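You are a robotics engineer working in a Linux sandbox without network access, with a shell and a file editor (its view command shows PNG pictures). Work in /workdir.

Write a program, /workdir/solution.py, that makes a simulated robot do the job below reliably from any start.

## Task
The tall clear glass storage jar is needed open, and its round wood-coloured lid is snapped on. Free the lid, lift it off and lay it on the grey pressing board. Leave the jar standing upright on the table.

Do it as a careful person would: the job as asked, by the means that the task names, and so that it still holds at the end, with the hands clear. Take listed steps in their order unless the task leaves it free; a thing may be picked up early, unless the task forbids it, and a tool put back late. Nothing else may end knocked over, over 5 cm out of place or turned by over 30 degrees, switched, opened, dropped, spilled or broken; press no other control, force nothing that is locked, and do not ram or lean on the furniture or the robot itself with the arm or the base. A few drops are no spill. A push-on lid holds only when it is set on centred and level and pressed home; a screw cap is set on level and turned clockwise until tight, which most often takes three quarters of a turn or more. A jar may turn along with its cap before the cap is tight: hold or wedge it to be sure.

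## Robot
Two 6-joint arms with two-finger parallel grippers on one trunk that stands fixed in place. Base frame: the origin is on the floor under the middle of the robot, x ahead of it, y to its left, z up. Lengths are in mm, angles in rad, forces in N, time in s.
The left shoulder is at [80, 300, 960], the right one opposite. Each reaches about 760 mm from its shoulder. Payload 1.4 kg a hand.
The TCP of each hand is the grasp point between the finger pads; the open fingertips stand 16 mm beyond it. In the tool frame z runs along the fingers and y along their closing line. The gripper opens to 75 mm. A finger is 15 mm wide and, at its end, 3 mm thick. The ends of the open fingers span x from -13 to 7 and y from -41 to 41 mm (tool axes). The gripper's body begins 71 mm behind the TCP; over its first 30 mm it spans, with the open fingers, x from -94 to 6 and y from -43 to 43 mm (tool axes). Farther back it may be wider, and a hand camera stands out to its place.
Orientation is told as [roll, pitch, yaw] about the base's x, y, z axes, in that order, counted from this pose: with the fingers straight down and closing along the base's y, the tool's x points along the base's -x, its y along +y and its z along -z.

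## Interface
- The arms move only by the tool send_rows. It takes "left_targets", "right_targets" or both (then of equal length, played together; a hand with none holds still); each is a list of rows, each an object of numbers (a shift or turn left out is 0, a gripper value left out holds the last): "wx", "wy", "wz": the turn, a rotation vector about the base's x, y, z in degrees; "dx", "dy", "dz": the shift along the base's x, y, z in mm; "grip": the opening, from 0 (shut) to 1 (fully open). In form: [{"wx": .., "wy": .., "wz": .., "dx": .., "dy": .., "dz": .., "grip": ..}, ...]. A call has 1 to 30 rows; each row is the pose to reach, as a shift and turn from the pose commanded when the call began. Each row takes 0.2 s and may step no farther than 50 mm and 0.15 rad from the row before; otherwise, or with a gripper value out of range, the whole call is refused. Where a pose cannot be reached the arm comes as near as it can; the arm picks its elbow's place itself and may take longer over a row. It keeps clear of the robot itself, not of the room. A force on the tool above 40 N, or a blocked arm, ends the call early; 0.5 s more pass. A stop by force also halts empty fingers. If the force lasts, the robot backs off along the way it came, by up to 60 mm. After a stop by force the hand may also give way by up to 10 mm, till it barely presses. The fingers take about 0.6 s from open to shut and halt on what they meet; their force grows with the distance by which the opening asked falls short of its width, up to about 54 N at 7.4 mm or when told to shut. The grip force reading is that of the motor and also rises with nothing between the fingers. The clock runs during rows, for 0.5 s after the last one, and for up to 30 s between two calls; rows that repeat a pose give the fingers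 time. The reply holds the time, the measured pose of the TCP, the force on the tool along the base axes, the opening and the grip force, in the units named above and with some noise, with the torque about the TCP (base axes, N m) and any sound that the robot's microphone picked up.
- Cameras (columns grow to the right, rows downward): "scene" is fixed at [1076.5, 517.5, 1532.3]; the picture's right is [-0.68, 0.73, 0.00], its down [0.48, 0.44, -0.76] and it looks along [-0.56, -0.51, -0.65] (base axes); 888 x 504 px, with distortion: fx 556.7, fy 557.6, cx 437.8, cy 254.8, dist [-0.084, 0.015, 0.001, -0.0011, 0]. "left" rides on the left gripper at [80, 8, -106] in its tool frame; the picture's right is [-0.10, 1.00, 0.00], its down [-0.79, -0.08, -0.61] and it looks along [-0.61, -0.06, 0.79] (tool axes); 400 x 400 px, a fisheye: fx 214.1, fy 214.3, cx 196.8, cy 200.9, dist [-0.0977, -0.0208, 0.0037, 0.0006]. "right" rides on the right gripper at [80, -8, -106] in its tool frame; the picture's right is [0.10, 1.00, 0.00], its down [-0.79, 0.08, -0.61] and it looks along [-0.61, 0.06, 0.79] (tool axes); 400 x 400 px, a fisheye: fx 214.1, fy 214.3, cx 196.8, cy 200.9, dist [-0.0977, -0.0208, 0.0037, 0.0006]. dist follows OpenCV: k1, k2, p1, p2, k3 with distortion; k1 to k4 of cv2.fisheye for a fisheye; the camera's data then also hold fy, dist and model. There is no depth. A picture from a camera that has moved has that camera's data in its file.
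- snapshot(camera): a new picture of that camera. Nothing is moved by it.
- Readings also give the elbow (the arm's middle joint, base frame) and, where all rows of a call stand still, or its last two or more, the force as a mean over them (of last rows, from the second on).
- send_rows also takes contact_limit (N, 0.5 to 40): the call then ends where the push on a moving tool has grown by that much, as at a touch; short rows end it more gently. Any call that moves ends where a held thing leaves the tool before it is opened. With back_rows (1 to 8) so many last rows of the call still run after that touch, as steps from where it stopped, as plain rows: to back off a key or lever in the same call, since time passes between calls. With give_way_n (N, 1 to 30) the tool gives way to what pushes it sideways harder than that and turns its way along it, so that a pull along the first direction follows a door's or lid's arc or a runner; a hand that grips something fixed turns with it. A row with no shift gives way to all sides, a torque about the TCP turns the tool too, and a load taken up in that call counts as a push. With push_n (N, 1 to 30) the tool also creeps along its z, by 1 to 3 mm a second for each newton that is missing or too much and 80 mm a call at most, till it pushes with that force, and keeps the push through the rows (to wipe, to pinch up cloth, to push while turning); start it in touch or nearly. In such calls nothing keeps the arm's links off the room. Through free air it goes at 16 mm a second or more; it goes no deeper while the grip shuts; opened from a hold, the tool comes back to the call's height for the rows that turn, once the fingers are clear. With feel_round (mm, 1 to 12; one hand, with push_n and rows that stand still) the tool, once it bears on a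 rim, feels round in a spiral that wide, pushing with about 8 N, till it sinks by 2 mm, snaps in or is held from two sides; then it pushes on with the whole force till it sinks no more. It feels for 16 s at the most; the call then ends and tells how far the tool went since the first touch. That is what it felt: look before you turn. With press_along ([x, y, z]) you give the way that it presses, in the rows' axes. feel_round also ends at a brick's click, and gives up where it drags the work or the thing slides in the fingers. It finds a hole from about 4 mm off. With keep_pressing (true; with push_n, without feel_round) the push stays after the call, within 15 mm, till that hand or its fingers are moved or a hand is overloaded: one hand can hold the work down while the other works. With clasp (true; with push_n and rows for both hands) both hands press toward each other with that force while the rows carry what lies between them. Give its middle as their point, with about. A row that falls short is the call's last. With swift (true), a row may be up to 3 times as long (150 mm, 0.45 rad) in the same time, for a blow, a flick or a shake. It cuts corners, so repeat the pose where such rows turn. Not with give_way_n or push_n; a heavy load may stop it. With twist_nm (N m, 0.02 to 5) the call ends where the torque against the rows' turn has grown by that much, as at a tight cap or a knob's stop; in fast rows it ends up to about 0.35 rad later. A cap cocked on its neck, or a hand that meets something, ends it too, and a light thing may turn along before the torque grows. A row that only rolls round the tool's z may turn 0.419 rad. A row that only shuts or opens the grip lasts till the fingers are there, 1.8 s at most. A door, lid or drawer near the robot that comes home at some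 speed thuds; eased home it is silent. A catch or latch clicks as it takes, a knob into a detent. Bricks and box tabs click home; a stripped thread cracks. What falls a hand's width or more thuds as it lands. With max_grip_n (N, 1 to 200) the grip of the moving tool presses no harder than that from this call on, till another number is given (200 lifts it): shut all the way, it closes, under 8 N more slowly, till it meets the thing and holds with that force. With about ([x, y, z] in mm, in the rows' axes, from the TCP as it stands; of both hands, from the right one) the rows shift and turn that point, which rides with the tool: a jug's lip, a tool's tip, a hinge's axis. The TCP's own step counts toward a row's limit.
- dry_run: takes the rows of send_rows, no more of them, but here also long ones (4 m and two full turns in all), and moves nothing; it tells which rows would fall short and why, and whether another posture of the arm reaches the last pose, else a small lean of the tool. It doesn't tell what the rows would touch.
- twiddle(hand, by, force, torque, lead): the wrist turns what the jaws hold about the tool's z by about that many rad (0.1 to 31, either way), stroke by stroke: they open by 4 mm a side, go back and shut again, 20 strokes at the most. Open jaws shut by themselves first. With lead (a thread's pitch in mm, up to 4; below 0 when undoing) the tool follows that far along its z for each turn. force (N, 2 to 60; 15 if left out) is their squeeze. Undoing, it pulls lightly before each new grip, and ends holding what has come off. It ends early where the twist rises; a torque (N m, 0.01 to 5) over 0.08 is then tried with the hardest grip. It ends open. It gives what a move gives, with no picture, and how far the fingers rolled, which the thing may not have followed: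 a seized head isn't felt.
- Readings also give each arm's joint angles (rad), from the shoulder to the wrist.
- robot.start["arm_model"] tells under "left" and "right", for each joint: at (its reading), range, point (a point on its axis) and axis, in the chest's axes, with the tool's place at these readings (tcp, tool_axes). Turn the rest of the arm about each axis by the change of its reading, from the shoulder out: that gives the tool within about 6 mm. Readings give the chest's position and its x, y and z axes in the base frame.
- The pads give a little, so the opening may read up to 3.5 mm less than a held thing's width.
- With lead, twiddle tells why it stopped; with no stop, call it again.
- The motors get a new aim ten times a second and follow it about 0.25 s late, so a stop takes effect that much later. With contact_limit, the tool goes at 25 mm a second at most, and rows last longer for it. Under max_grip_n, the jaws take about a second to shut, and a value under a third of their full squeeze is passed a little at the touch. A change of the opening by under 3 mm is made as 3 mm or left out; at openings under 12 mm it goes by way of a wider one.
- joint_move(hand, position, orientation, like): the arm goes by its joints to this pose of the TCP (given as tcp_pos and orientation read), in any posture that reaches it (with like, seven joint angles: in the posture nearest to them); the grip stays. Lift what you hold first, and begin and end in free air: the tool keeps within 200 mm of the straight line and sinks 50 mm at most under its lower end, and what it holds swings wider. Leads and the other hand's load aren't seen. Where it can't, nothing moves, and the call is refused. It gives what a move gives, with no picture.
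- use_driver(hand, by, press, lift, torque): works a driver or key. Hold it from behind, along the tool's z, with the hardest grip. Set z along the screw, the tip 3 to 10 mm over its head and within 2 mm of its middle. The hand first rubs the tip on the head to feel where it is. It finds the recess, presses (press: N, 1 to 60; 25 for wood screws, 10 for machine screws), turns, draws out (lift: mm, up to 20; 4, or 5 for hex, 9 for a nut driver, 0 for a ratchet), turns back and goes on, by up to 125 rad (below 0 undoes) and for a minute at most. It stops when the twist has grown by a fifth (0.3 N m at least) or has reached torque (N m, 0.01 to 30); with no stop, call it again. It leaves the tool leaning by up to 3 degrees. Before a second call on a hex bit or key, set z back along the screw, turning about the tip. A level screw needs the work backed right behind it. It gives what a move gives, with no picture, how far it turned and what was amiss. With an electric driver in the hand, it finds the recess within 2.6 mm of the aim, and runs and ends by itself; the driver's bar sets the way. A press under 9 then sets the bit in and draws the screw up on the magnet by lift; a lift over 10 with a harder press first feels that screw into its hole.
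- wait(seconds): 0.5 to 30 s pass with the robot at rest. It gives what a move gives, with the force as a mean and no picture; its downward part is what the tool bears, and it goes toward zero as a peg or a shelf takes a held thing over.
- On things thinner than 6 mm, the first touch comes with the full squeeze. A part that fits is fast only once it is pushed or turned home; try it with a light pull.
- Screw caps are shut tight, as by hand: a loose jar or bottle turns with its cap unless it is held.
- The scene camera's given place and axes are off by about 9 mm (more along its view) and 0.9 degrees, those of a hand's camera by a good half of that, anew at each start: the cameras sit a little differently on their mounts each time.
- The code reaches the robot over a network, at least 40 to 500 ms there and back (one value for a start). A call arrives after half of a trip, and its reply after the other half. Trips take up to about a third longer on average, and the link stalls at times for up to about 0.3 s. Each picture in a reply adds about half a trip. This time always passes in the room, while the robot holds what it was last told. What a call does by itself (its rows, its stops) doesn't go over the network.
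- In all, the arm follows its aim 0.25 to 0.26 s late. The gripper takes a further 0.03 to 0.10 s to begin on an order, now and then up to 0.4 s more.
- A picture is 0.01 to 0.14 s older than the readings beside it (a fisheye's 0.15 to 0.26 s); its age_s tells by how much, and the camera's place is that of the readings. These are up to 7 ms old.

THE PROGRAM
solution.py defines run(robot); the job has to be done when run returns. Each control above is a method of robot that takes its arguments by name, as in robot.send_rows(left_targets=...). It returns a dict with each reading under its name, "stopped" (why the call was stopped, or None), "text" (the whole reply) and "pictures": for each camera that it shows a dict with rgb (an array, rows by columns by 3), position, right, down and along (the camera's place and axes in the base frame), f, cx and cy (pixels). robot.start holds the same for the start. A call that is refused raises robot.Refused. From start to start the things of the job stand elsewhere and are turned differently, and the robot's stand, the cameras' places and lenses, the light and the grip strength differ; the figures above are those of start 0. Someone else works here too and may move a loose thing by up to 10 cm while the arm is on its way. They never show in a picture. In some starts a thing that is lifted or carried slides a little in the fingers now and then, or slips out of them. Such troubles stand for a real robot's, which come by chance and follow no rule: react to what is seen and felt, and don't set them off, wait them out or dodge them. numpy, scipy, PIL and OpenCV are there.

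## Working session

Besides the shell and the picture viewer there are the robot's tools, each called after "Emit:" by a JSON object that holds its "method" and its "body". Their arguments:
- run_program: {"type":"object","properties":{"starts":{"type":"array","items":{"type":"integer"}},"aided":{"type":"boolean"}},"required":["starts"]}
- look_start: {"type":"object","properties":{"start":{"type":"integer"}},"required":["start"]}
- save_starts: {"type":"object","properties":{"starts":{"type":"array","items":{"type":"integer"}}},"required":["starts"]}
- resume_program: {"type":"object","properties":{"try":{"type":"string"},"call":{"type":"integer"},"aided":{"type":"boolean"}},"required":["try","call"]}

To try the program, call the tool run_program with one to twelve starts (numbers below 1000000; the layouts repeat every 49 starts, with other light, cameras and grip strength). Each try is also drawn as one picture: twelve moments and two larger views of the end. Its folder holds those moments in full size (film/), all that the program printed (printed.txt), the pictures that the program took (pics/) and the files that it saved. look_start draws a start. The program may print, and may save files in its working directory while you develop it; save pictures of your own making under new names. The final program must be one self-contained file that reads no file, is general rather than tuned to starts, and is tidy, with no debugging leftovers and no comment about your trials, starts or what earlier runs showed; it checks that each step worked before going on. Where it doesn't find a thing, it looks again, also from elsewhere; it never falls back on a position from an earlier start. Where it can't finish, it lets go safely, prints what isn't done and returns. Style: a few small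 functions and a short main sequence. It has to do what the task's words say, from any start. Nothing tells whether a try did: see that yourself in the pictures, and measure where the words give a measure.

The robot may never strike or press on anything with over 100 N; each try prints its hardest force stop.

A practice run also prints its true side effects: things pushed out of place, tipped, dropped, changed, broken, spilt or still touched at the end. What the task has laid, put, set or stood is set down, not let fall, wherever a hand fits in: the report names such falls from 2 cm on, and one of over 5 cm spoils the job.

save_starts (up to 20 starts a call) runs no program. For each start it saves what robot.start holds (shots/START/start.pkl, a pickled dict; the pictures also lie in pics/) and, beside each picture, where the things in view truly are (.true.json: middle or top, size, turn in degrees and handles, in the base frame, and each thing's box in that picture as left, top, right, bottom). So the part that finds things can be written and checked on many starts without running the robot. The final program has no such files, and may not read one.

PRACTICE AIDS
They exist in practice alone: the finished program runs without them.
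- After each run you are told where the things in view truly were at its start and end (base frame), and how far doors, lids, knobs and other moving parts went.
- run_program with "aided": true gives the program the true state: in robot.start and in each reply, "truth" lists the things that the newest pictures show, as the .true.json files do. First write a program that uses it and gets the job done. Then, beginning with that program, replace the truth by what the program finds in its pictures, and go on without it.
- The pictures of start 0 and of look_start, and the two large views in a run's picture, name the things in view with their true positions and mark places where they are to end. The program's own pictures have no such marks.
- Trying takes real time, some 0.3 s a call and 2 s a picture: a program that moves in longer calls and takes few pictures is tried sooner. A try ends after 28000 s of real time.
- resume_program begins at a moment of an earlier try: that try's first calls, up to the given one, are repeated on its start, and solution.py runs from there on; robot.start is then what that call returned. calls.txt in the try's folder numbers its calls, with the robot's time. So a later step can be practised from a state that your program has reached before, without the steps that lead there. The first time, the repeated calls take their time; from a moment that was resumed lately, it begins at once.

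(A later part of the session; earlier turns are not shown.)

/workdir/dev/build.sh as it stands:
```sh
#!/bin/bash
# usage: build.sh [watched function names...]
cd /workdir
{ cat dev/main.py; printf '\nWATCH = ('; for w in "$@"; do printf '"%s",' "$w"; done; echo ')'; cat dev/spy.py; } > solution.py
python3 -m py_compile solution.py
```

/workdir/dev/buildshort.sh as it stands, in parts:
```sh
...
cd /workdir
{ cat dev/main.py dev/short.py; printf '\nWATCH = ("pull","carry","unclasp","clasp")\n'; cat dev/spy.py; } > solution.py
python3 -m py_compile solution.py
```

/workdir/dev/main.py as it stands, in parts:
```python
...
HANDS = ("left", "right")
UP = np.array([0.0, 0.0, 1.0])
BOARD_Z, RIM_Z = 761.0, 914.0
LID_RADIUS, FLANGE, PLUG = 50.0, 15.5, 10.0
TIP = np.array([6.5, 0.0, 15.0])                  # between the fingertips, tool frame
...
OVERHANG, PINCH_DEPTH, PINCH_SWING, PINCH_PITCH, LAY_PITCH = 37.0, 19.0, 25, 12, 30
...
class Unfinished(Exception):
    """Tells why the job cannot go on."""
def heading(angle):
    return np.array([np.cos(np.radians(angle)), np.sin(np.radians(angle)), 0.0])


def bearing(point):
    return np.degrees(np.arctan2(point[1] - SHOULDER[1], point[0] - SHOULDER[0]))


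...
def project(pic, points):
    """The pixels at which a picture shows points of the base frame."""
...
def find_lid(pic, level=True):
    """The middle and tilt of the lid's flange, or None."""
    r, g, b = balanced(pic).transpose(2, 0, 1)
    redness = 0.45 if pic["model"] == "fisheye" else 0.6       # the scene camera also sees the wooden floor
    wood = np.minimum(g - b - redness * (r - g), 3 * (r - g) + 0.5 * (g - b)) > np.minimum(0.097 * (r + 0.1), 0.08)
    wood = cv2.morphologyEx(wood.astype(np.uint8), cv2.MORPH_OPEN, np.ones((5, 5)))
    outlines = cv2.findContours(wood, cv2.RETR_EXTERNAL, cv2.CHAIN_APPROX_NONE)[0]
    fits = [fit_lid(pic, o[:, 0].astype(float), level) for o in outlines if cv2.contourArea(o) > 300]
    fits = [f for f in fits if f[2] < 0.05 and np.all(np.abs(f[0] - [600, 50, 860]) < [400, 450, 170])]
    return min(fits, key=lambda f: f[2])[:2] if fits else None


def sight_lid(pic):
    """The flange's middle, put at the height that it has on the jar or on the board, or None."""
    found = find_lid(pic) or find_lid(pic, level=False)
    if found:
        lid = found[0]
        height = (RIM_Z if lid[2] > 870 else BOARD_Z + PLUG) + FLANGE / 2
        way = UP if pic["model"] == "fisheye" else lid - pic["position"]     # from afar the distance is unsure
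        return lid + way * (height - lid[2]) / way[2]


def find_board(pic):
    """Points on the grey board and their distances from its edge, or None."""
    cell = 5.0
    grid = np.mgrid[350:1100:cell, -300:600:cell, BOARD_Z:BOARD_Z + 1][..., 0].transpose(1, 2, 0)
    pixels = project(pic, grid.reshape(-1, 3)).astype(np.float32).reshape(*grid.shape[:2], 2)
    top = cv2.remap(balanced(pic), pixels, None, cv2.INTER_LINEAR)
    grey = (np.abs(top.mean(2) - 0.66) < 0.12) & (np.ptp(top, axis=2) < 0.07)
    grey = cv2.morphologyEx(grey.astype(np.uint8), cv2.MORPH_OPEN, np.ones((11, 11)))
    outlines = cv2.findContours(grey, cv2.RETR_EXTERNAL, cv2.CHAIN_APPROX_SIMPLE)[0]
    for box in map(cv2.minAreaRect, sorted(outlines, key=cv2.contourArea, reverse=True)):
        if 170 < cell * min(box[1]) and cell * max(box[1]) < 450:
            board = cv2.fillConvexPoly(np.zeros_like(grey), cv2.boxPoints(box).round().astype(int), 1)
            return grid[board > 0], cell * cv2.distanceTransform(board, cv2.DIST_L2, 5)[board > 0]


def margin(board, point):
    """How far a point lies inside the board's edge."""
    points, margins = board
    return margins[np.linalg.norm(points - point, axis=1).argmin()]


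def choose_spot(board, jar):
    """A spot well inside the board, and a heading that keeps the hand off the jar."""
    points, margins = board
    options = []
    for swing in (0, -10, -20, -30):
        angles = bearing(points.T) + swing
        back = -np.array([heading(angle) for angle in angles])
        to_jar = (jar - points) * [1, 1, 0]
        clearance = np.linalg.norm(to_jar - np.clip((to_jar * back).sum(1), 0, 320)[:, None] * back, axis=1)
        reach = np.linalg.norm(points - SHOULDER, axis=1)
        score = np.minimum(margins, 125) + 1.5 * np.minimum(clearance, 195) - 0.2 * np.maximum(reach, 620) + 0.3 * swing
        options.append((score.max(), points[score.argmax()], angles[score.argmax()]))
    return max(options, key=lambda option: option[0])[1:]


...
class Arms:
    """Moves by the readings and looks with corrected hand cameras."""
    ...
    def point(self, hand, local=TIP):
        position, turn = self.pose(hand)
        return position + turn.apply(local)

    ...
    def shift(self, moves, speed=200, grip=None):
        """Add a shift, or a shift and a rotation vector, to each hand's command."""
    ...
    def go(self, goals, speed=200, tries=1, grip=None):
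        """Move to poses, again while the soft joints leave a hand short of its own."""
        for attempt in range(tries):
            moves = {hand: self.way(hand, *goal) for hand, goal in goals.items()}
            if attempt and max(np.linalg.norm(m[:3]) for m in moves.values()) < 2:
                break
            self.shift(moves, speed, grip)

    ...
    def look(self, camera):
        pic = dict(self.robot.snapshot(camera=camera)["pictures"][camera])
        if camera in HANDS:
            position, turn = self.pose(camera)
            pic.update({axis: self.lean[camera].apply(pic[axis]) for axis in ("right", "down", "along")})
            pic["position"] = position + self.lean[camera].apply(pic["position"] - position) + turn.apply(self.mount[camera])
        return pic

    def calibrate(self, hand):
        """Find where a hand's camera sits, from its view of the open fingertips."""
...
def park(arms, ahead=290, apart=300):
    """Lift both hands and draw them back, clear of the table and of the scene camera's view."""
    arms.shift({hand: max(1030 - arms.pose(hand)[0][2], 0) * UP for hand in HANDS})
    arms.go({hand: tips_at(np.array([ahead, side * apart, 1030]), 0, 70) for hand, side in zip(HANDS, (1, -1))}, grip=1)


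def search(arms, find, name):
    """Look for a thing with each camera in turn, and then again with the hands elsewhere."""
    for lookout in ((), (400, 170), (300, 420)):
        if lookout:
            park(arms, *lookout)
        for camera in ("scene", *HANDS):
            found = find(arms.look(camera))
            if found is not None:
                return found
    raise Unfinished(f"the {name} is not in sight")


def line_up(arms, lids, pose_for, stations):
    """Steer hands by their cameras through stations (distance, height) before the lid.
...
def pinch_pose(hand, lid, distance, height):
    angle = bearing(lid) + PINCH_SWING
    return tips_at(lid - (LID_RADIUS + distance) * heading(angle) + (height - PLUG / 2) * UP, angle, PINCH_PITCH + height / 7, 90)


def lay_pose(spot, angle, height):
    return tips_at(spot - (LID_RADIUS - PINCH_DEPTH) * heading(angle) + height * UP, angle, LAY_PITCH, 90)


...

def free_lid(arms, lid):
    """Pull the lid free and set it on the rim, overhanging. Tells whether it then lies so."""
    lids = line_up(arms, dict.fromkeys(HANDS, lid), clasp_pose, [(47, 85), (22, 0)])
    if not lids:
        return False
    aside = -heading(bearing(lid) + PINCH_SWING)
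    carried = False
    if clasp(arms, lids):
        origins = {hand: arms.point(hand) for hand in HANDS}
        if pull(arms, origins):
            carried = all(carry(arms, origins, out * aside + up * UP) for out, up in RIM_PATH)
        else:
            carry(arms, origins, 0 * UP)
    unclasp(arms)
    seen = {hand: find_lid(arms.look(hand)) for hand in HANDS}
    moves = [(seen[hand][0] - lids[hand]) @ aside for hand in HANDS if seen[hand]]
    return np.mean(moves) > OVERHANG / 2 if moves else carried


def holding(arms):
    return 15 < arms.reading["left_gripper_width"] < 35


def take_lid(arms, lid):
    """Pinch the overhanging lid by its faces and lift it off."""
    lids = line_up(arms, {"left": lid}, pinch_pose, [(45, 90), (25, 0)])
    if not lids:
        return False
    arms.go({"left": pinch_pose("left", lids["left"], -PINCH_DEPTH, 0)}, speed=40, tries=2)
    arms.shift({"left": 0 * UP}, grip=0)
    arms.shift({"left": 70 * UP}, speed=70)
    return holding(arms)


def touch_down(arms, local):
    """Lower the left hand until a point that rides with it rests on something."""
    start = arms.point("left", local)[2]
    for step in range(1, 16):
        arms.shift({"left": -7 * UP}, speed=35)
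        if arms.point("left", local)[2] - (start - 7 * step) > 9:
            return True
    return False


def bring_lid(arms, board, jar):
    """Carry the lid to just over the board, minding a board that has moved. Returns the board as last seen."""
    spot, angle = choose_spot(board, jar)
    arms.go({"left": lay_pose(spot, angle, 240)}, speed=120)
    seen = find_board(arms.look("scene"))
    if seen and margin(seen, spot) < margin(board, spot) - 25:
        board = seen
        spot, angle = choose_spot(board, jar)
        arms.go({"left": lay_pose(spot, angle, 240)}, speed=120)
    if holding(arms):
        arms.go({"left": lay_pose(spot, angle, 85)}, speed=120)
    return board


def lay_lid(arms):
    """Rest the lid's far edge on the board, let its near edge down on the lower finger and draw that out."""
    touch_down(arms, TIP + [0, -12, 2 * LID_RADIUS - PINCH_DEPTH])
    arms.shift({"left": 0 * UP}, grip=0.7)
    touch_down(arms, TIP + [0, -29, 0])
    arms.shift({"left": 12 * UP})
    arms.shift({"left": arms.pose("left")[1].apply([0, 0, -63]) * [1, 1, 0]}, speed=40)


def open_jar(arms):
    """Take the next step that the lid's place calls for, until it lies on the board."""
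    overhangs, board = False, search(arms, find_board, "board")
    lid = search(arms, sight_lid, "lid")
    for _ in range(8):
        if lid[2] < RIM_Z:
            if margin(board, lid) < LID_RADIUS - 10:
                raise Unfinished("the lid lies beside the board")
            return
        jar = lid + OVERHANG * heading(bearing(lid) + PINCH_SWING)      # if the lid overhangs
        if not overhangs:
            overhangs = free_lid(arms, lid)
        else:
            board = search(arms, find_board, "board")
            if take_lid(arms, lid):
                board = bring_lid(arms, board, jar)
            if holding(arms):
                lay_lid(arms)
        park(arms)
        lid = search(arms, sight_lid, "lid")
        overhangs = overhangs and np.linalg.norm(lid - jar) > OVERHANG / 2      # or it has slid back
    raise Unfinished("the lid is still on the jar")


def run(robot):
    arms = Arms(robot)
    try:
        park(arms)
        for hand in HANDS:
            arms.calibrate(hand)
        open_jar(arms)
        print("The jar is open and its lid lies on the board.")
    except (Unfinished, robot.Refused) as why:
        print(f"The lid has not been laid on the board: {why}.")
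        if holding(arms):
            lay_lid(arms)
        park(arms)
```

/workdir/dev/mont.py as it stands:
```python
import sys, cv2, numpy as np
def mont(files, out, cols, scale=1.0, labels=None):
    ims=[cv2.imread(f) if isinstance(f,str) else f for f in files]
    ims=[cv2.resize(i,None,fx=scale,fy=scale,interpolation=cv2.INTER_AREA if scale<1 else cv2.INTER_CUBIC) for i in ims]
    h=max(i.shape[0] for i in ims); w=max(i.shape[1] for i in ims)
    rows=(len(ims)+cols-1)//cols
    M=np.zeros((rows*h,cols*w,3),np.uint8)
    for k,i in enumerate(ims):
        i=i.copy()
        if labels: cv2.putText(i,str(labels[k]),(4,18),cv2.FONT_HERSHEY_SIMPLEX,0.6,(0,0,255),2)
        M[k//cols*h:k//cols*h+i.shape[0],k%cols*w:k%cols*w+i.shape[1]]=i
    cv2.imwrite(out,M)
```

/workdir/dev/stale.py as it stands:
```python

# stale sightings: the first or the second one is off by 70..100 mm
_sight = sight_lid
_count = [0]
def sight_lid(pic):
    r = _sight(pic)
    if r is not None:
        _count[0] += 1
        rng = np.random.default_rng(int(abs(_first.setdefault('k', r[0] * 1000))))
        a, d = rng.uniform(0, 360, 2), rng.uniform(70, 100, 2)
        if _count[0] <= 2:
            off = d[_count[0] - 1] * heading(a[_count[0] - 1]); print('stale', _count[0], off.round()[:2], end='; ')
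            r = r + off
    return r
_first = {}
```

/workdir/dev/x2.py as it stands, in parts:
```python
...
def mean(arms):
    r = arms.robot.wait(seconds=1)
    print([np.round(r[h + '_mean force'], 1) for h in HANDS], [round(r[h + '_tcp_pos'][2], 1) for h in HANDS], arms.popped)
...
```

```bash
cd /workdir && cat > dev/parkview.py <<'E'
import sys,pickle,glob,numpy as np
sys.path.insert(0,'/workdir/dev')
import main as M
np.set_printoptions(precision=0,suppress=True,linewidth=200)
from multiprocessing import Pool
def one(d):
    log=pickle.load(open(d+'/log.pkl','rb'))
    ref=[l['fit'][0] for l in log if l.get('fit') is not None and 'line_up' in ''.join(l['stack'])]
    ref=np.mean(ref[2:4],axis=0) if ref else np.array([450,69,922.])
    out=d[-12:]
    for k,c in ((3,'left'),(4,'right'),(6,'scene')):
        pic=log[k]['pictures'][c]
        for level in (True,False):
            f=M.find_lid(pic,level)
            out+=' | %s%s %s'%(c[0],'L' if level else 'T', None if f is None else str(f[0]-[*ref[:2],922])+('' if level else '%.0f'%np.degrees(f[1].magnitude())))
    return out.replace('.','').replace('  ',' ')
with Pool(8) as p:
    for o in p.map(one,sorted(glob.glob('/workdir/runs/02[89]_*')+glob.glob('/workdir/runs/030_*'))): print(o)
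E
python3 dev/parkview.py
```

```text
028_start119 | lL [28 22 25] | lT [25 26 27]6 | rL [19 -5 5] | rT [19 -5 5]3 | sL [64 -8 42] | sT [64 -8 42]2
028_start120 | lL [-23 -4 -21] | lT [-21 -5 -23]2 | rL [-13 -7 -3] | rT None | sL [-4 -2 25] | sT [-4 -2 25]1
028_start121 | lL [ -9 -10 15] | lT None | rL None | rT None | sL [28 2 23] | sT [31 5 26]2
028_start122 | lL [-11 -3 -38] | lT [-10 -4 -39]6 | rL [ 4 -18 -0] | rT None | sL [-13 -10 18] | sT [-13 -10 17]0
028_start123 | lL [15 -0 19] | lT [13 2 20]5 | rL [ 7 3 14] | rT None | sL [ 8 -19 15] | sT [ 8 -18 14]1
028_start124 | lL [11 9 38] | lT [10 11 39]5 | rL [-4 -6 7] | rT [-4 -7 7]2 | sL [78 8 39] | sT [74 8 36]1
028_start125 | lL [ 26 -12 -5] | lT [ 26 -13 -6]10 | rL [-49 12 -34] | rT [-48 13 -35]3 | sL [ 9 -25 31] | sT [ 10 -27 33]2
028_start126 | lL [-25 -11 -9] | lT None | rL [ 9 -11 -7] | rT [ 9 -11 -7]2 | sL [ 35 -18 42] | sT [ 33 -17 40]1
028_start127 | lL [ 0 10 1] | lT [2 9 1]3 | rL None | rT None | sL [37 -2 24] | sT [35 -2 22]0
028_start128 | lL [10 16 20] | lT [ 8 17 21]6 | rL None | rT None | sL [52 23 37] | sT [51 23 36]1
028_start129 | lL [14 0 15] | lT [14 0 15]5 | rL [-7 -8 -8] | rT [-7 -8 -8]2 | sL [40 17 28] | sT [40 18 28]1
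028_start130 | lL [ 2 -3 -0] | lT None | rL [ 16 -14  6] | rT [ 16 -15  7]4 | sL [23 -1 0] | sT [22 1 2]1
029_start131 | lL [-13 -9 -18] | lT [-12 -11 -19]5 | rL [-13  5 -12] | rT [-12  6 -12]1 | sL [16 -0 16] | sT [16 -0 16]1
029_start132 | lL [-9 19 -3] | lT [-10 20 -2]1 | rL [-15 -0 -18] | rT [-14  0 -18]3 | sL [64 11 34] | sT [62 11 32]1
029_start133 | lL [ -7 -14  8] | lT [ -6 -16  5]7 | rL [ 9 -15 -7] | rT None | sL [ 41 -64 37] | sT [ 39 -61 35]1
029_start134 | lL [-8 8 3] | lT [-8 8 3]1 | rL [-4 -8 -8] | rT [-3 -7 -9]2 | sL [-5 9 38] | sT [-5 11 40]3
029_start135 | lL [20 9 26] | lT [19 11 26]6 | rL None | rT [ 17 14 -54]11 | sL [43 31 76] | sT [42 29 74]2
029_start136 | lL [21 13 12] | lT [20 14 13]4 | rL [-24  4 -23] | rT [-23  5 -24]3 | sL [47 1 31] | sT [45 1 30]1
029_start137 | lL [ 9 -21 -8] | lT [ 8 -20 -7]3 | rL [11 -4 12] | rT None | sL [ -2 -23  5] | sT [ -2 -22  4]1
029_start138 | lL [-18 16 -17] | lT [-18 15 -18]2 | rL [39 -5 5] | rT [37 -7 6]6 | sL [36 39 25] | sT [36 39 25]0
029_start139 | lL [-6 14 14] | lT [-5 13 13]2 | rL [ 1 -7 -5] | rT [ 1 -6 -5]3 | sL [64 35 36] | sT [62 35 35]1
029_start140 | lL [ -4  2 -23] | lT [ -2 -0 -24]4 | rL [11 -5 4] | rT [10 -6 5]3 | sL [61 31 36] | sT [58 30 34]1
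029_start141 | lL [13 12 4] | lT [13 13 4]3 | rL [ 8 -3 1] | rT [ 7 -4 1]4 | sL [ 60 -34 41] | sT [ 58 -33 40]1
029_start142 | lL [-4 2 15] | lT [-4 3 15]4 | rL [ 3 -0 -19] | rT [ 3  0 -19]0 | sL [40 -7 60] | sT [37 -7 59]1
030_start143 | lL [-41  6 -16] | lT [-40  4 -17]1 | rL [-12 -2 -13] | rT [-12 -2 -13]4 | sL [58 24 51] | sT [56 24 50]1
030_start144 | lL [-17 -8 -28] | lT [-16 -10 -29]3 | rL None | rT None | sL [ 1 -25 11] | sT [ -3 -21  7]4
030_start145 | lL [ 7 18 12] | lT [ 7 18 12]3 | rL [ -1 -7 -11] | rT [ -1 -7 -12]3 | sL [56 0 23] | sT [54 -1 21]2
030_start146 | lL [-1 6 -2] | lT [-0 5 -2]6 | rL [ 3 -1 3] | rT [ 2 -3 4]4 | sL None | sT [ 105 -157 -155]37
030_start147 | lL [ 2 19 7] | lT [ 2 20 8]5 | rL None | rT [-190 -242 -133]58 | sL [ 64 -17 26] | sT [ 64 -17 26]1
030_start148 | lL [ 7 -8 6] | lT [-122  63 -182]56 | rL [ 7 -10  9] | rT [ 6 -11  9]2 | sL [60 26 39] | sT [59 26 38]1
030_start149 | lL None | lT None | rL [ 14 -15  6] | rT [ 14 -14  6]5 | sL [ 3 -17 -2] | sT [ 3 -16 -3]2
030_start150 | lL [11 5 10] | lT [ 9 6 11]4 | rL [ 43 -16 16] | rT [ 42 -17 16]4 | sL [61 13 53] | sT [58 12 49]1
030_start151 | lL [-8 6 -2] | lT None | rL [-40 -4 -26] | rT [-38 -1 -29]3 | sL [ 5 35 71] | sT [ 5 36 72]3
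030_start152 | lL None | lT None | rL [26 1 -3] | rT [25 -0 -2]4 | sL [ 21 -13  2] | sT [ 22 -15  4]4
```

```bash
cd /workdir && cat runs/030_start152/trace.txt | cut -c1-230 | sed 's/open_jar>//' | awk 'NR>70' 
```

```text
56 take_lid>go t76 | l d[42.2 4.4 3.4] p[485.1 91.7 944.3] F[-2 2 2] T[-8 -6 0] w75
57 take_lid>go t77 | l d[0.1 0.5 -2.4] p[485.8 92.2 942.3] F[-1 1 -1] T[-11 -12 -1] w75
58 take_lid t79 | l d[0 0 0] p[486 92.3 945 ] F[-2 2 2] T[2 -11 4] w25
59 take_lid t81 | l d[0 0 70] p[484.7 93.6 998.1] F[-2 0 -3] T[1 -2 4] w25
60 bring_lid>go t84 | l d[250.9 124.8 10.4] p[735.3 217.1 1019.6] F[-10 1 -3] T[-5 -4 2] w25
61 bring_lid SNAP scene gla[577 112 832] t0 lid[783 220 977] t26
62 bring_lid>go t88 | l d[0.3 1.3 -166.1] p[736.3 216.6 856.6] F[-5 0 2] T[-3 2 2] w25
63 lay_lid>touch_down t89 | l d[-0 -0 -7] p[736.1 216.8 849.1] F[1 -1 0] T[-2 8 2] w25
64 lay_lid>touch_down t91 | l d[-0 -0 -7] p[736.2 216.7 842.3] F[-1 0 2] T[0 9 0] w25
65 lay_lid>touch_down t92 | l d[-0 -0 -7] p[737 216.8 836.7] F[-6 1 2] T[-5 9 3] w25
66 lay_lid>touch_down t94 | l d[-0 -0 -7] p[739 216.1 835.4] F[-6 1 3] T[-6 6 -3] w25
67 lay_lid>touch_down t95 | l d[-0 -0 -7] p[740.7 216.3 833.8] F[-6 1 3] T[-7 6 -1] w25
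68 lay_lid t97 | l d[0 0 0] p[740.7 216.5 833.8] F[-4 1 2] T[-4 -6 2] w53
69 lay_lid>touch_down t98 | l d[-0 -0 -7] p[737.7 217.6 817 ] F[-6 2 2] T[-3 2 7] w53 !! the left forearm leant on something, up to 7 N
70 lay_lid>touch_down t100 | l d[-0 -0 -7] p[738.7 217.4 814.4] F[-6 0 4] T[-2 8 2] w53
71 lay_lid>touch_down t101 | l d[-0 -0 -7] p[741.3 216.9 814.4] F[-8 1 3] T[-4 8 4] w53
72 lay_lid>touch_down t103 | l d[-0 -0 -7] p[744.2 217.1 813.9] F[-7 1 5] T[-8 13 1] w53
73 lay_lid>touch_down t104 | l d[-0 -0 -7] p[747.2 216.6 813.6] F[-8 0 5] T[0 4 7] w53
74 lay_lid t106 | l d[0 0 12] p[747.2 216.6 814.8] F[3 0 1] T[-4 4 7] w53
75 lay_lid t108 | l d[-56.3 6.2 0 ] p[693.5 225.4 814.4] F[7 -1 -2] T[-4 1 -9] w53
76 park t111 | l d[0 0 215.6] p[681.8 228 1000.2] F[-1 1 -2] T[-1 -7 -1] w53 | r d[0 0 0] p[291.8 -301.1 1048.2] F[0 0 0] T[0 -4 -2] w75
77 park>go t115 | l d[-390.8 72 46.1] p[294.7 297.6 1058.6] F[1 -1 2] T[8 0 -1] w75 | r d[-0.8 1.1 -1.9] p[288.7 -300.8 1044.8] F[-1 0 -2] T[-1 -3 -1] w75
78 search SNAP scene gla[564 104 832] t0
        lid (array([787.7, 208.2, 780.6]), array([-0.,  0.]))
```

View /workdir/runs/030_start152/film.png

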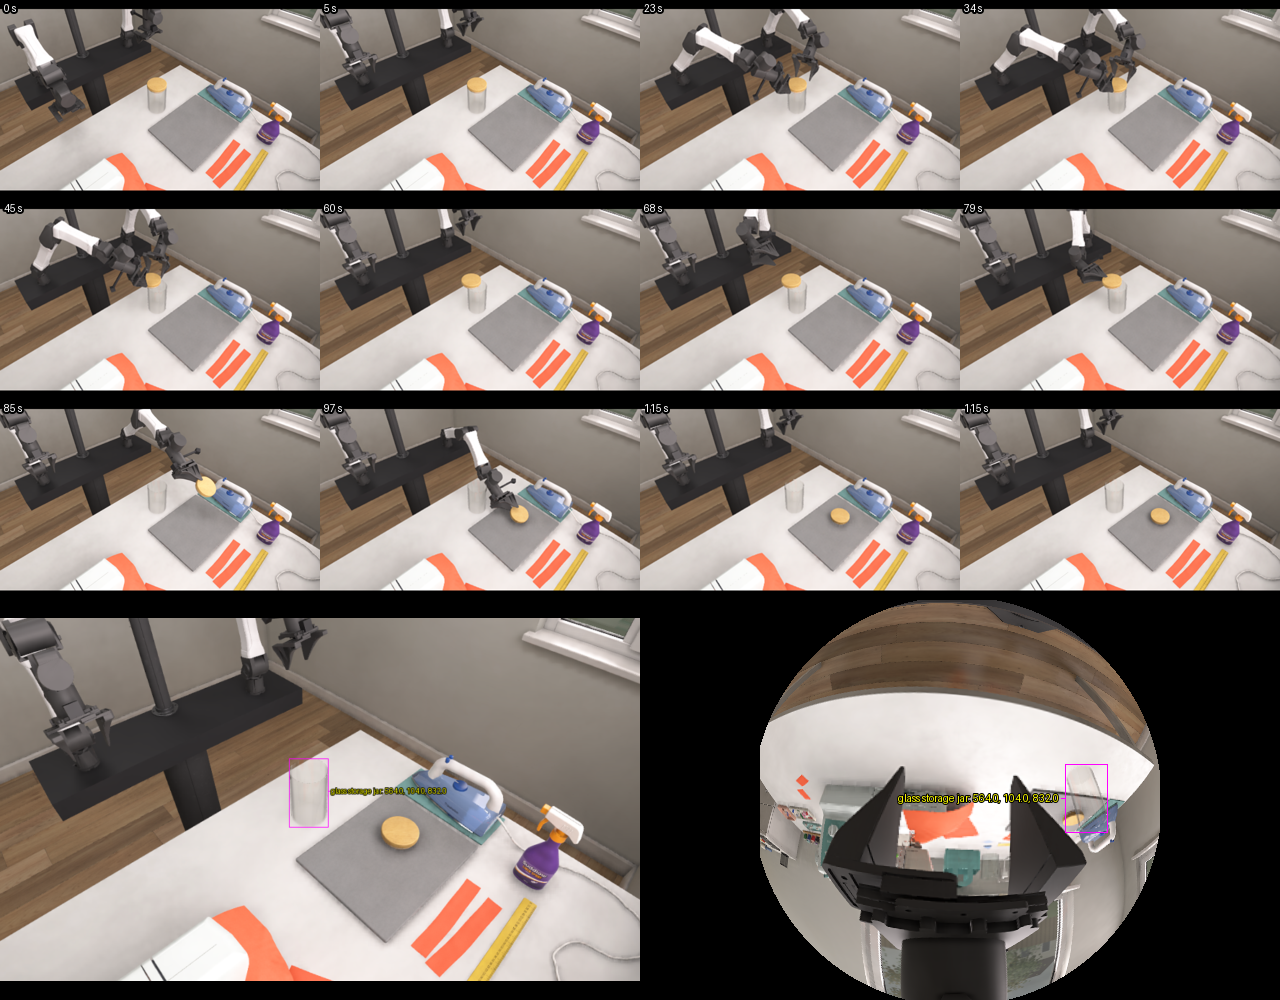

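```bash
cd /workdir && python3 - <<'E'
s=open('dev/main.py').read()
def rep(a,b):
    global s
    assert s.count(a)==1,a
    s=s.replace(a,b)
def between(a,b,new):
    global s
    i=s.index(a); j=s.index(b,i) if b else len(s)
    s=s[:i]+new+s[j:]
rep("BOARD_Z, RIM_Z = 761.0, 914.0","BOARD_Z, RIM_Z = 761.0, 914.0\nHALFWAY_Z = 860.0                                 # a lid seen higher is on the jar")
rep('''    fits = [f for f in fits if f[2] < 0.05 and np.all(np.abs(f[0] - [600, 50, 860]) < [400, 450, 170])]
    return min(fits, key=lambda f: f[2])[:2] if fits else None
''','''    for middle, tilt, misfit in sorted(fits, key=lambda fit: fit[2]):
        over_table = np.all(np.abs(middle - [600, 50, 860]) < [400, 450, 170])
        if over_table and misfit < 0.05 and tilt.magnitude() < np.radians(20):
            return middle, tilt
''')
between("def sight_lid(pic):","def find_board(pic):","")
rep('''def choose_spot(board, jar):''','''def at_height(point, way, height):
    return point + way * (height - point[2]) / way[2]


def lid_on_jar(pic):
    """The flange's middle if the picture shows the lid on the jar, else None."""
    found = find_lid(pic)
    if found and found[0][2] > HALFWAY_Z:
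        way = UP if pic["model"] == "fisheye" else found[0] - pic["position"]   # from afar the distance is unsure
        return at_height(found[0], way, RIM_Z + FLANGE / 2)


def lid_on_board(pic):
    """The flange's middle if the picture shows the lid lying on the board, else None."""
    found, board = find_lid(pic), find_board(pic)
    if found and board and found[0][2] < HALFWAY_Z:
        lid = at_height(found[0], found[0] - pic["position"], BOARD_Z + PLUG + FLANGE / 2)
        return lid if margin(board, lid) > LID_RADIUS - PLUG else None


def choose_spot(board, jar):''')
rep('''def search(arms, find, name):''','''def search(arms, find, what):''')
rep('''raise Unfinished(f"the {name} is not in sight")''','''raise Unfinished(f"no camera shows {what}")''')
rep('''def free_lid(arms, lid):''','''def lid_has_moved(arms, lids, way, guess):
    """Whether the hands now see the lid shifted that way from where they saw it; the guess if they don't see it."""
    seen = {hand: find_lid(arms.look(hand)) for hand in lids}
    moves = [(seen[hand][0] - lids[hand]) @ way for hand in lids if seen[hand]]
    return np.mean(moves) > OVERHANG / 2 if moves else guess


def free_lid(arms, lid):''')
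rep('''    seen = {hand: find_lid(arms.look(hand)) for hand in HANDS}
    moves = [(seen[hand][0] - lids[hand]) @ aside for hand in HANDS if seen[hand]]
    return np.mean(moves) > OVERHANG / 2 if moves else carried
''','''    return lid_has_moved(arms, lids, aside, carried)
''')
rep('''    aside = -heading(bearing(lid) + PINCH_SWING)
''','''    aside = -heading(bearing(lids["left"]) + PINCH_SWING)
''')
between("def take_lid(arms, lid):","def touch_down",'''def take_lid(arms, lid):
    """Pinch the overhanging lid by its faces and lift it off. Tells whether it has kept out of the jar's mouth."""
    lids = line_up(arms, {"left": lid}, pinch_pose, [(45, 90), (25, 0)])
    if not lids:
        return True
    lid = lids["left"]
    arms.go({"left": pinch_pose("left", lid, -PINCH_DEPTH, 0)}, speed=40, tries=2)
    arms.shift({"left": 0 * UP}, grip=0)
    arms.shift({"left": 70 * UP}, speed=70)
    if holding(arms):
        return True
    arms.go({"left": pinch_pose("left", lid, 45, 90)}, grip=1)
    return not lid_has_moved(arms, lids, heading(bearing(lid) + PINCH_SWING), False)


def open_jar(arms):
    """Free the lid and take it off, step by step and again where a step fails. Returns the board as last seen."""
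    overhangs = False
    for _ in range(8):
        board = search(arms, find_board, "the board")
        lid = search(arms, lid_on_jar, "the lid on the jar")
        overhangs = take_lid(arms, lid) if overhangs else free_lid(arms, lid)
        if holding(arms):
            return board
        park(arms)
    raise Unfinished("the lid is still on the jar")


''')
between("def bring_lid(arms, board, jar):","def lay_lid",'''def bring_lid(arms, board):
    """Carry the lid from over the jar to just over the board, minding a board that has moved."""
    jar = arms.point("left", TIP + [0, 0, LID_RADIUS - PINCH_DEPTH + OVERHANG])
    spot, angle = choose_spot(board, jar)
    arms.go({"left": lay_pose(spot, angle, 240)}, speed=120)
    seen = find_board(arms.look("scene"))
    if seen and margin(seen, spot) < margin(board, spot) - 25:
        spot, angle = choose_spot(seen, jar)
        arms.go({"left": lay_pose(spot, angle, 240)}, speed=120)
    if not holding(arms):
        raise Unfinished("the lid slipped out of the fingers")
    arms.go({"left": lay_pose(spot, angle, 85)}, speed=120)


''')
i=s.rindex("def open_jar(arms):")
s=s[:i]+'''def run(robot):
    arms = Arms(robot)
    try:
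        park(arms)
        for hand in HANDS:
            arms.calibrate(hand)
        board = open_jar(arms)
        bring_lid(arms, board)
        lay_lid(arms)
        park(arms)
        search(arms, lid_on_board, "the lid on the board")
        print("The jar is open and its lid lies on the board.")
    except (Unfinished, robot.Refused) as why:
        print(f"The lid has not been laid on the board: {why}.")
        if holding(arms):
            lay_lid(arms)
        park(arms)
'''
open('dev/main.py','w').write(s)
E
cat > dev/endcheck.py <<'E'
import sys,pickle,glob,numpy as np
sys.path.insert(0,'/workdir/dev')
import main as M
np.set_printoptions(precision=0,suppress=True,linewidth=200)
from multiprocessing import Pool
def one(d):
    log=pickle.load(open(d+'/log.pkl','rb'))
    sc=[l for l in log[1:] if l.get('call')=='snapshot' and 'scene' in l['pictures']]
    k=[i for i,l in enumerate(sc) if 'bring_lid' in ''.join(l['stack'])]
    if not k: return d[-12:]+' -'
    k=k[0]
    first=sc[0]['pictures']['scene']; board=M.find_board(first); jar=M.lid_on_jar(first)
    if jar is None: jar=M.lid_on_jar(log[3]['pictures']['left'])
    spot,a=M.choose_spot(board,jar)
    seen=M.find_board(sc[k]['pictures']['scene']); end=sc[-1]['pictures']['scene']; b2=M.find_board(end); lid=M.lid_on_board(end)
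    return '%s plan %.0f relook %s end-board %s | lid %s margin %s | onjar %s onboard-first %s'%(d[-12:],M.margin(board,spot),seen and '%.0f'%M.margin(seen,spot),b2 and '%.0f'%M.margin(b2,spot),None if lid is None else (lid-spot)[:2], None if lid is None else '%.0f'%M.margin(b2,lid), M.lid_on_jar(end), M.lid_on_board(first))
with Pool(8) as p:
    for o in p.map(one,sorted(sum([glob.glob('/workdir/runs/%s_*'%a) for a in sys.argv[1:]],[]))): print(o)
E
python3 dev/endcheck.py 028 029 030
```

```text
028_start119 plan 125 relook 120 end-board 125 | lid [  3. -15.] margin 134 | onjar None onboard-first None
028_start120 plan 125 relook 125 end-board 125 | lid [-7. 39.] margin 85 | onjar None onboard-first None
028_start121 plan 125 relook 125 end-board 125 | lid [13. -9.] margin 135 | onjar None onboard-first None
028_start122 plan 125 relook 125 end-board 120 | lid [-7. 18.] margin 105 | onjar None onboard-first None
028_start123 plan 125 relook 125 end-board 125 | lid [17. -1.] margin 125 | onjar None onboard-first None
028_start124 plan 125 relook 128 end-board 125 | lid [21. -0.] margin 145 | onjar None onboard-first None
028_start125 plan 125 relook 120 end-board 125 | lid [11.  8.] margin 115 | onjar None onboard-first None
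028_start126 plan 125 relook 125 end-board 125 | lid [ -9. -10.] margin 118 | onjar None onboard-first None
028_start127 plan 125 relook 125 end-board 125 | lid [ 7. -3.] margin 130 | onjar None onboard-first None
028_start128 plan 125 relook 130 end-board 125 | lid [17.  1.] margin 130 | onjar None onboard-first None
028_start129 plan 125 relook 125 end-board 125 | lid [ 16. -10.] margin 135 | onjar None onboard-first None
028_start130 plan 127 relook 128 end-board 128 | lid [26. -0.] margin 133 | onjar None onboard-first None
029_start131 plan 125 relook 125 end-board 125 | lid [-12.  -3.] margin 115 | onjar None onboard-first None
029_start132 plan 125 relook 125 end-board 125 | lid [27. -6.] margin 130 | onjar None onboard-first None
029_start133 plan 125 relook 125 end-board 128 | lid [35. -8.] margin 142 | onjar None onboard-first None
029_start134 plan 125 relook 125 end-board 125 | lid [-17. -27.] margin 110 | onjar None onboard-first None
029_start135 plan 125 relook 128 end-board 125 | lid [  4. -15.] margin 133 | onjar None onboard-first None
029_start136 plan 125 relook 125 end-board 125 | lid [ 9. -9.] margin 135 | onjar None onboard-first None
029_start137 plan 125 relook 125 end-board 125 | lid [ -1. -20.] margin 125 | onjar None onboard-first None
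029_start138 plan 126 relook 128 end-board 20 | lid None margin None | onjar None onboard-first None
029_start139 plan 125 relook 125 end-board 125 | lid [9. 4.] margin 134 | onjar None onboard-first None
029_start140 plan 125 relook 125 end-board 125 | lid [ 9. 15.] margin 110 | onjar None onboard-first None
029_start141 plan 125 relook 125 end-board 125 | lid [  7. -23.] margin 130 | onjar None onboard-first None
029_start142 plan 125 relook 125 end-board 125 | lid [-33. -15.] margin 90 | onjar None onboard-first None
030_start143 -
030_start144 plan 125 relook 125 end-board 120 | lid [-22. -16.] margin 100 | onjar None onboard-first None
030_start145 plan 125 relook 125 end-board 125 | lid [  8. -26.] margin 135 | onjar None onboard-first None
030_start146 -
030_start147 plan 125 relook 125 end-board 125 | lid [  9. -14.] margin 136 | onjar None onboard-first None
030_start148 plan 125 relook 120 end-board 125 | lid [16.  6.] margin 120 | onjar None onboard-first None
030_start149 plan 125 relook 120 end-board 125 | lid [68.  7.] margin 104 | onjar None onboard-first None
030_start150 plan 127 relook 127 end-board 125 | lid [3. 7.] margin 123 | onjar None onboard-first None
030_start151 plan 125 relook 120 end-board 120 | lid [ 10. -26.] margin 135 | onjar None onboard-first None
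030_start152 plan 125 relook 125 end-board 125 | lid [  7. -10.] margin 130 | onjar None onboard-first None
```

```bash
cd /workdir && python3 - <<'E'
import sys,pickle,numpy as np,cv2
sys.path.insert(0,'dev')
import main as M
from mont import mont
ims=[]
for d in ('029_start138','030_start149'):
    log=pickle.load(open(f'runs/{d}/log.pkl','rb'))
    pic=log[-1]['pictures']['scene']
    im=pic['rgb'][...,::-1].copy()
    b=M.find_board(pic)
    for u,v in M.project(pic,b[0][b[1]<6]): cv2.circle(im,(int(u),int(v)),1,(0,0,255),-1)
    ims.append(im)
mont(ims,'/tmp/a.png',2,0.8)
E
grep -v '^ *lid' runs/030_start149/trace.txt | cut -c1-200 | sed 's/open_jar>//' | tail -24
```

```text
52 take_lid>line_up SNAP left gla[469 110 832] t0 lid[437 118 927] t0
53 take_lid>go t58 | l d[42.4 1.5 0.3] p[377.9 118.6 939.2] F[-3 2 2] T[-9 -1 -1] w75
54 take_lid>go t59 | l d[1.2 -5.3 0.1] p[380.6 112.6 939 ] F[-1 3 1] T[-3 -5 -2] w75
55 take_lid t61 | l d[0 0 0] p[383.6 109.8 947.4] F[1 -1 2] T[4 -20 -1] w24
56 take_lid t63 | l d[0 0 70] p[379.9 112.2 1000.6] F[1 1 -4] T[-1 -3 1] w24
57 bring_lid>go t67 | l d[371.1 119.1 7.9] p[746.4 230.4 1008 ] F[-15 0 -5] T[2 -12 2] w24
58 bring_lid SNAP scene gla[469 110 832] t0 lid[780 207 964] t32
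59 bring_lid>go t70 | l d[4.6 0.9 -154.5] p[755.5 232.7 862.5] F[0 0 2] T[0 12 10] w24
60 lay_lid>touch_down t71 | l d[-0 -0 -7] p[755.2 232.7 856 ] F[0 -1 2] T[1 4 3] w24
61 lay_lid>touch_down t72 | l d[-0 -0 -7] p[754.9 232.3 848.7] F[-4 0 1] T[2 10 6] w24
62 lay_lid>touch_down t73 | l d[-0 -0 -7] p[755.2 232.1 845.4] F[-1 0 2] T[-3 8 2] w24
63 lay_lid>touch_down t74 | l d[-0 -0 -7] p[754 231.9 835.6] F[-4 0 1] T[-1 7 7] w24
64 lay_lid>touch_down t76 | l d[-0 -0 -7] p[755.1 232 831.2] F[-6 0 2] T[-1 10 6] w24
65 lay_lid>touch_down t77 | l d[-0 -0 -7] p[756.6 231.2 830.1] F[-5 0 3] T[-4 9 6] w24
66 lay_lid t78 | l d[0 0 0] p[756.5 230.9 829.7] F[-2 0 2] T[2 3 2] w52
67 lay_lid>touch_down t80 | l d[-0 -0 -7] p[753.5 231.1 812.6] F[-5 0 2] T[-4 4 2] w52
68 lay_lid>touch_down t81 | l d[-0 -0 -7] p[755.7 231.1 812.3] F[-7 0 3] T[0 11 4] w52
69 lay_lid>touch_down t82 | l d[-0 -0 -7] p[758.3 231.3 811.6] F[-6 0 4] T[-2 11 5] w52
70 lay_lid>touch_down t83 | l d[-0 -0 -7] p[761 230.7 811.3] F[-7 1 4] T[0 11 5] w52
71 lay_lid t84 | l d[0 0 12] p[761.5 230.7 812.5] F[8 0 -1] T[-5 14 5] w52
72 lay_lid t86 | l d[-44.7 33.7 0 ] p[716.1 259.4 811.7] F[6 -1 -2] T[-2 2 4] w52
73 park t88 | l d[0 0 218.3] p[709.4 264.7 1013.8] F[-5 -1 -2] T[0 -8 0] w52 | r d[0 0 0] p[292.8 -299.8 1052.7] F[0 0 -2] T[3 -3 0] w75
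74 park>go t93 | l d[-418.4 35.3 32.5] p[293.8 300.3 1053 ] F[0 0 -1] T[5 -3 -3] w75 | r d[-1.8 -0.2 -6.4] p[289.3 -300.8 1045.9] F[-1 1 -2] T[1 -6 -5] w75
75 search SNAP scene gla[469 110 832] t0
```

View /tmp/a.png

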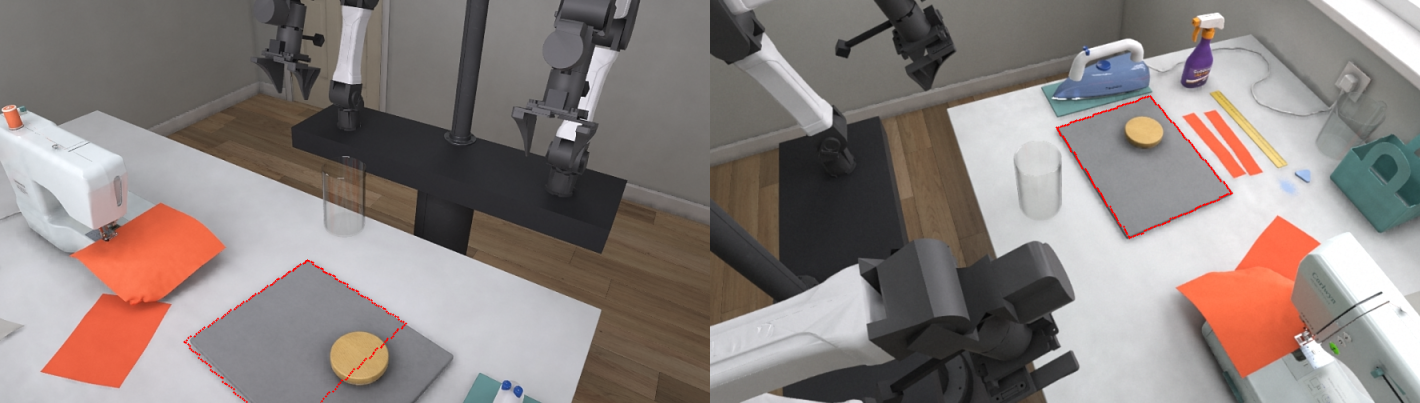

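```bash
cd /workdir && python3 - <<'E'
s=open('dev/main.py').read()
def rep(a,b):
    global s
    assert s.count(a)==1,a
    s=s.replace(a,b)
rep('''def lid_on_board(pic):''','''def lid_on_board(pic, board):''')
rep('''    found, board = find_lid(pic), find_board(pic)
    if found and board and found[0][2] < HALFWAY_Z:''','''    found = find_lid(pic)
    if found and found[0][2] < HALFWAY_Z:''')
rep('''"""Carry the lid from over the jar to just over the board, minding a board that has moved."""''','''"""Carry the lid from over the jar to just over the board. Returns the board, seen anew if it has moved."""''')
rep('''        spot, angle = choose_spot(seen, jar)
''','''        board = seen
        spot, angle = choose_spot(board, jar)
''')
rep('''    arms.go({"left": lay_pose(spot, angle, 85)}, speed=120)
''','''    arms.go({"left": lay_pose(spot, angle, 85)}, speed=120)
    return board
''')
rep('''        bring_lid(arms, board)
''','''        board = bring_lid(arms, board)
''')
rep('''search(arms, lid_on_board, "the lid on the board")''','''search(arms, lambda pic: lid_on_board(pic, board), "the lid on the board")''')
open('dev/main.py','w').write(s)
E
sed -i 's/sight_lid/lid_on_jar/g' dev/stale.py
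dev/build.sh && cat dev/stale.py >> solution.py && python3 -m py_compile solution.py
```

```text
(no output)
```

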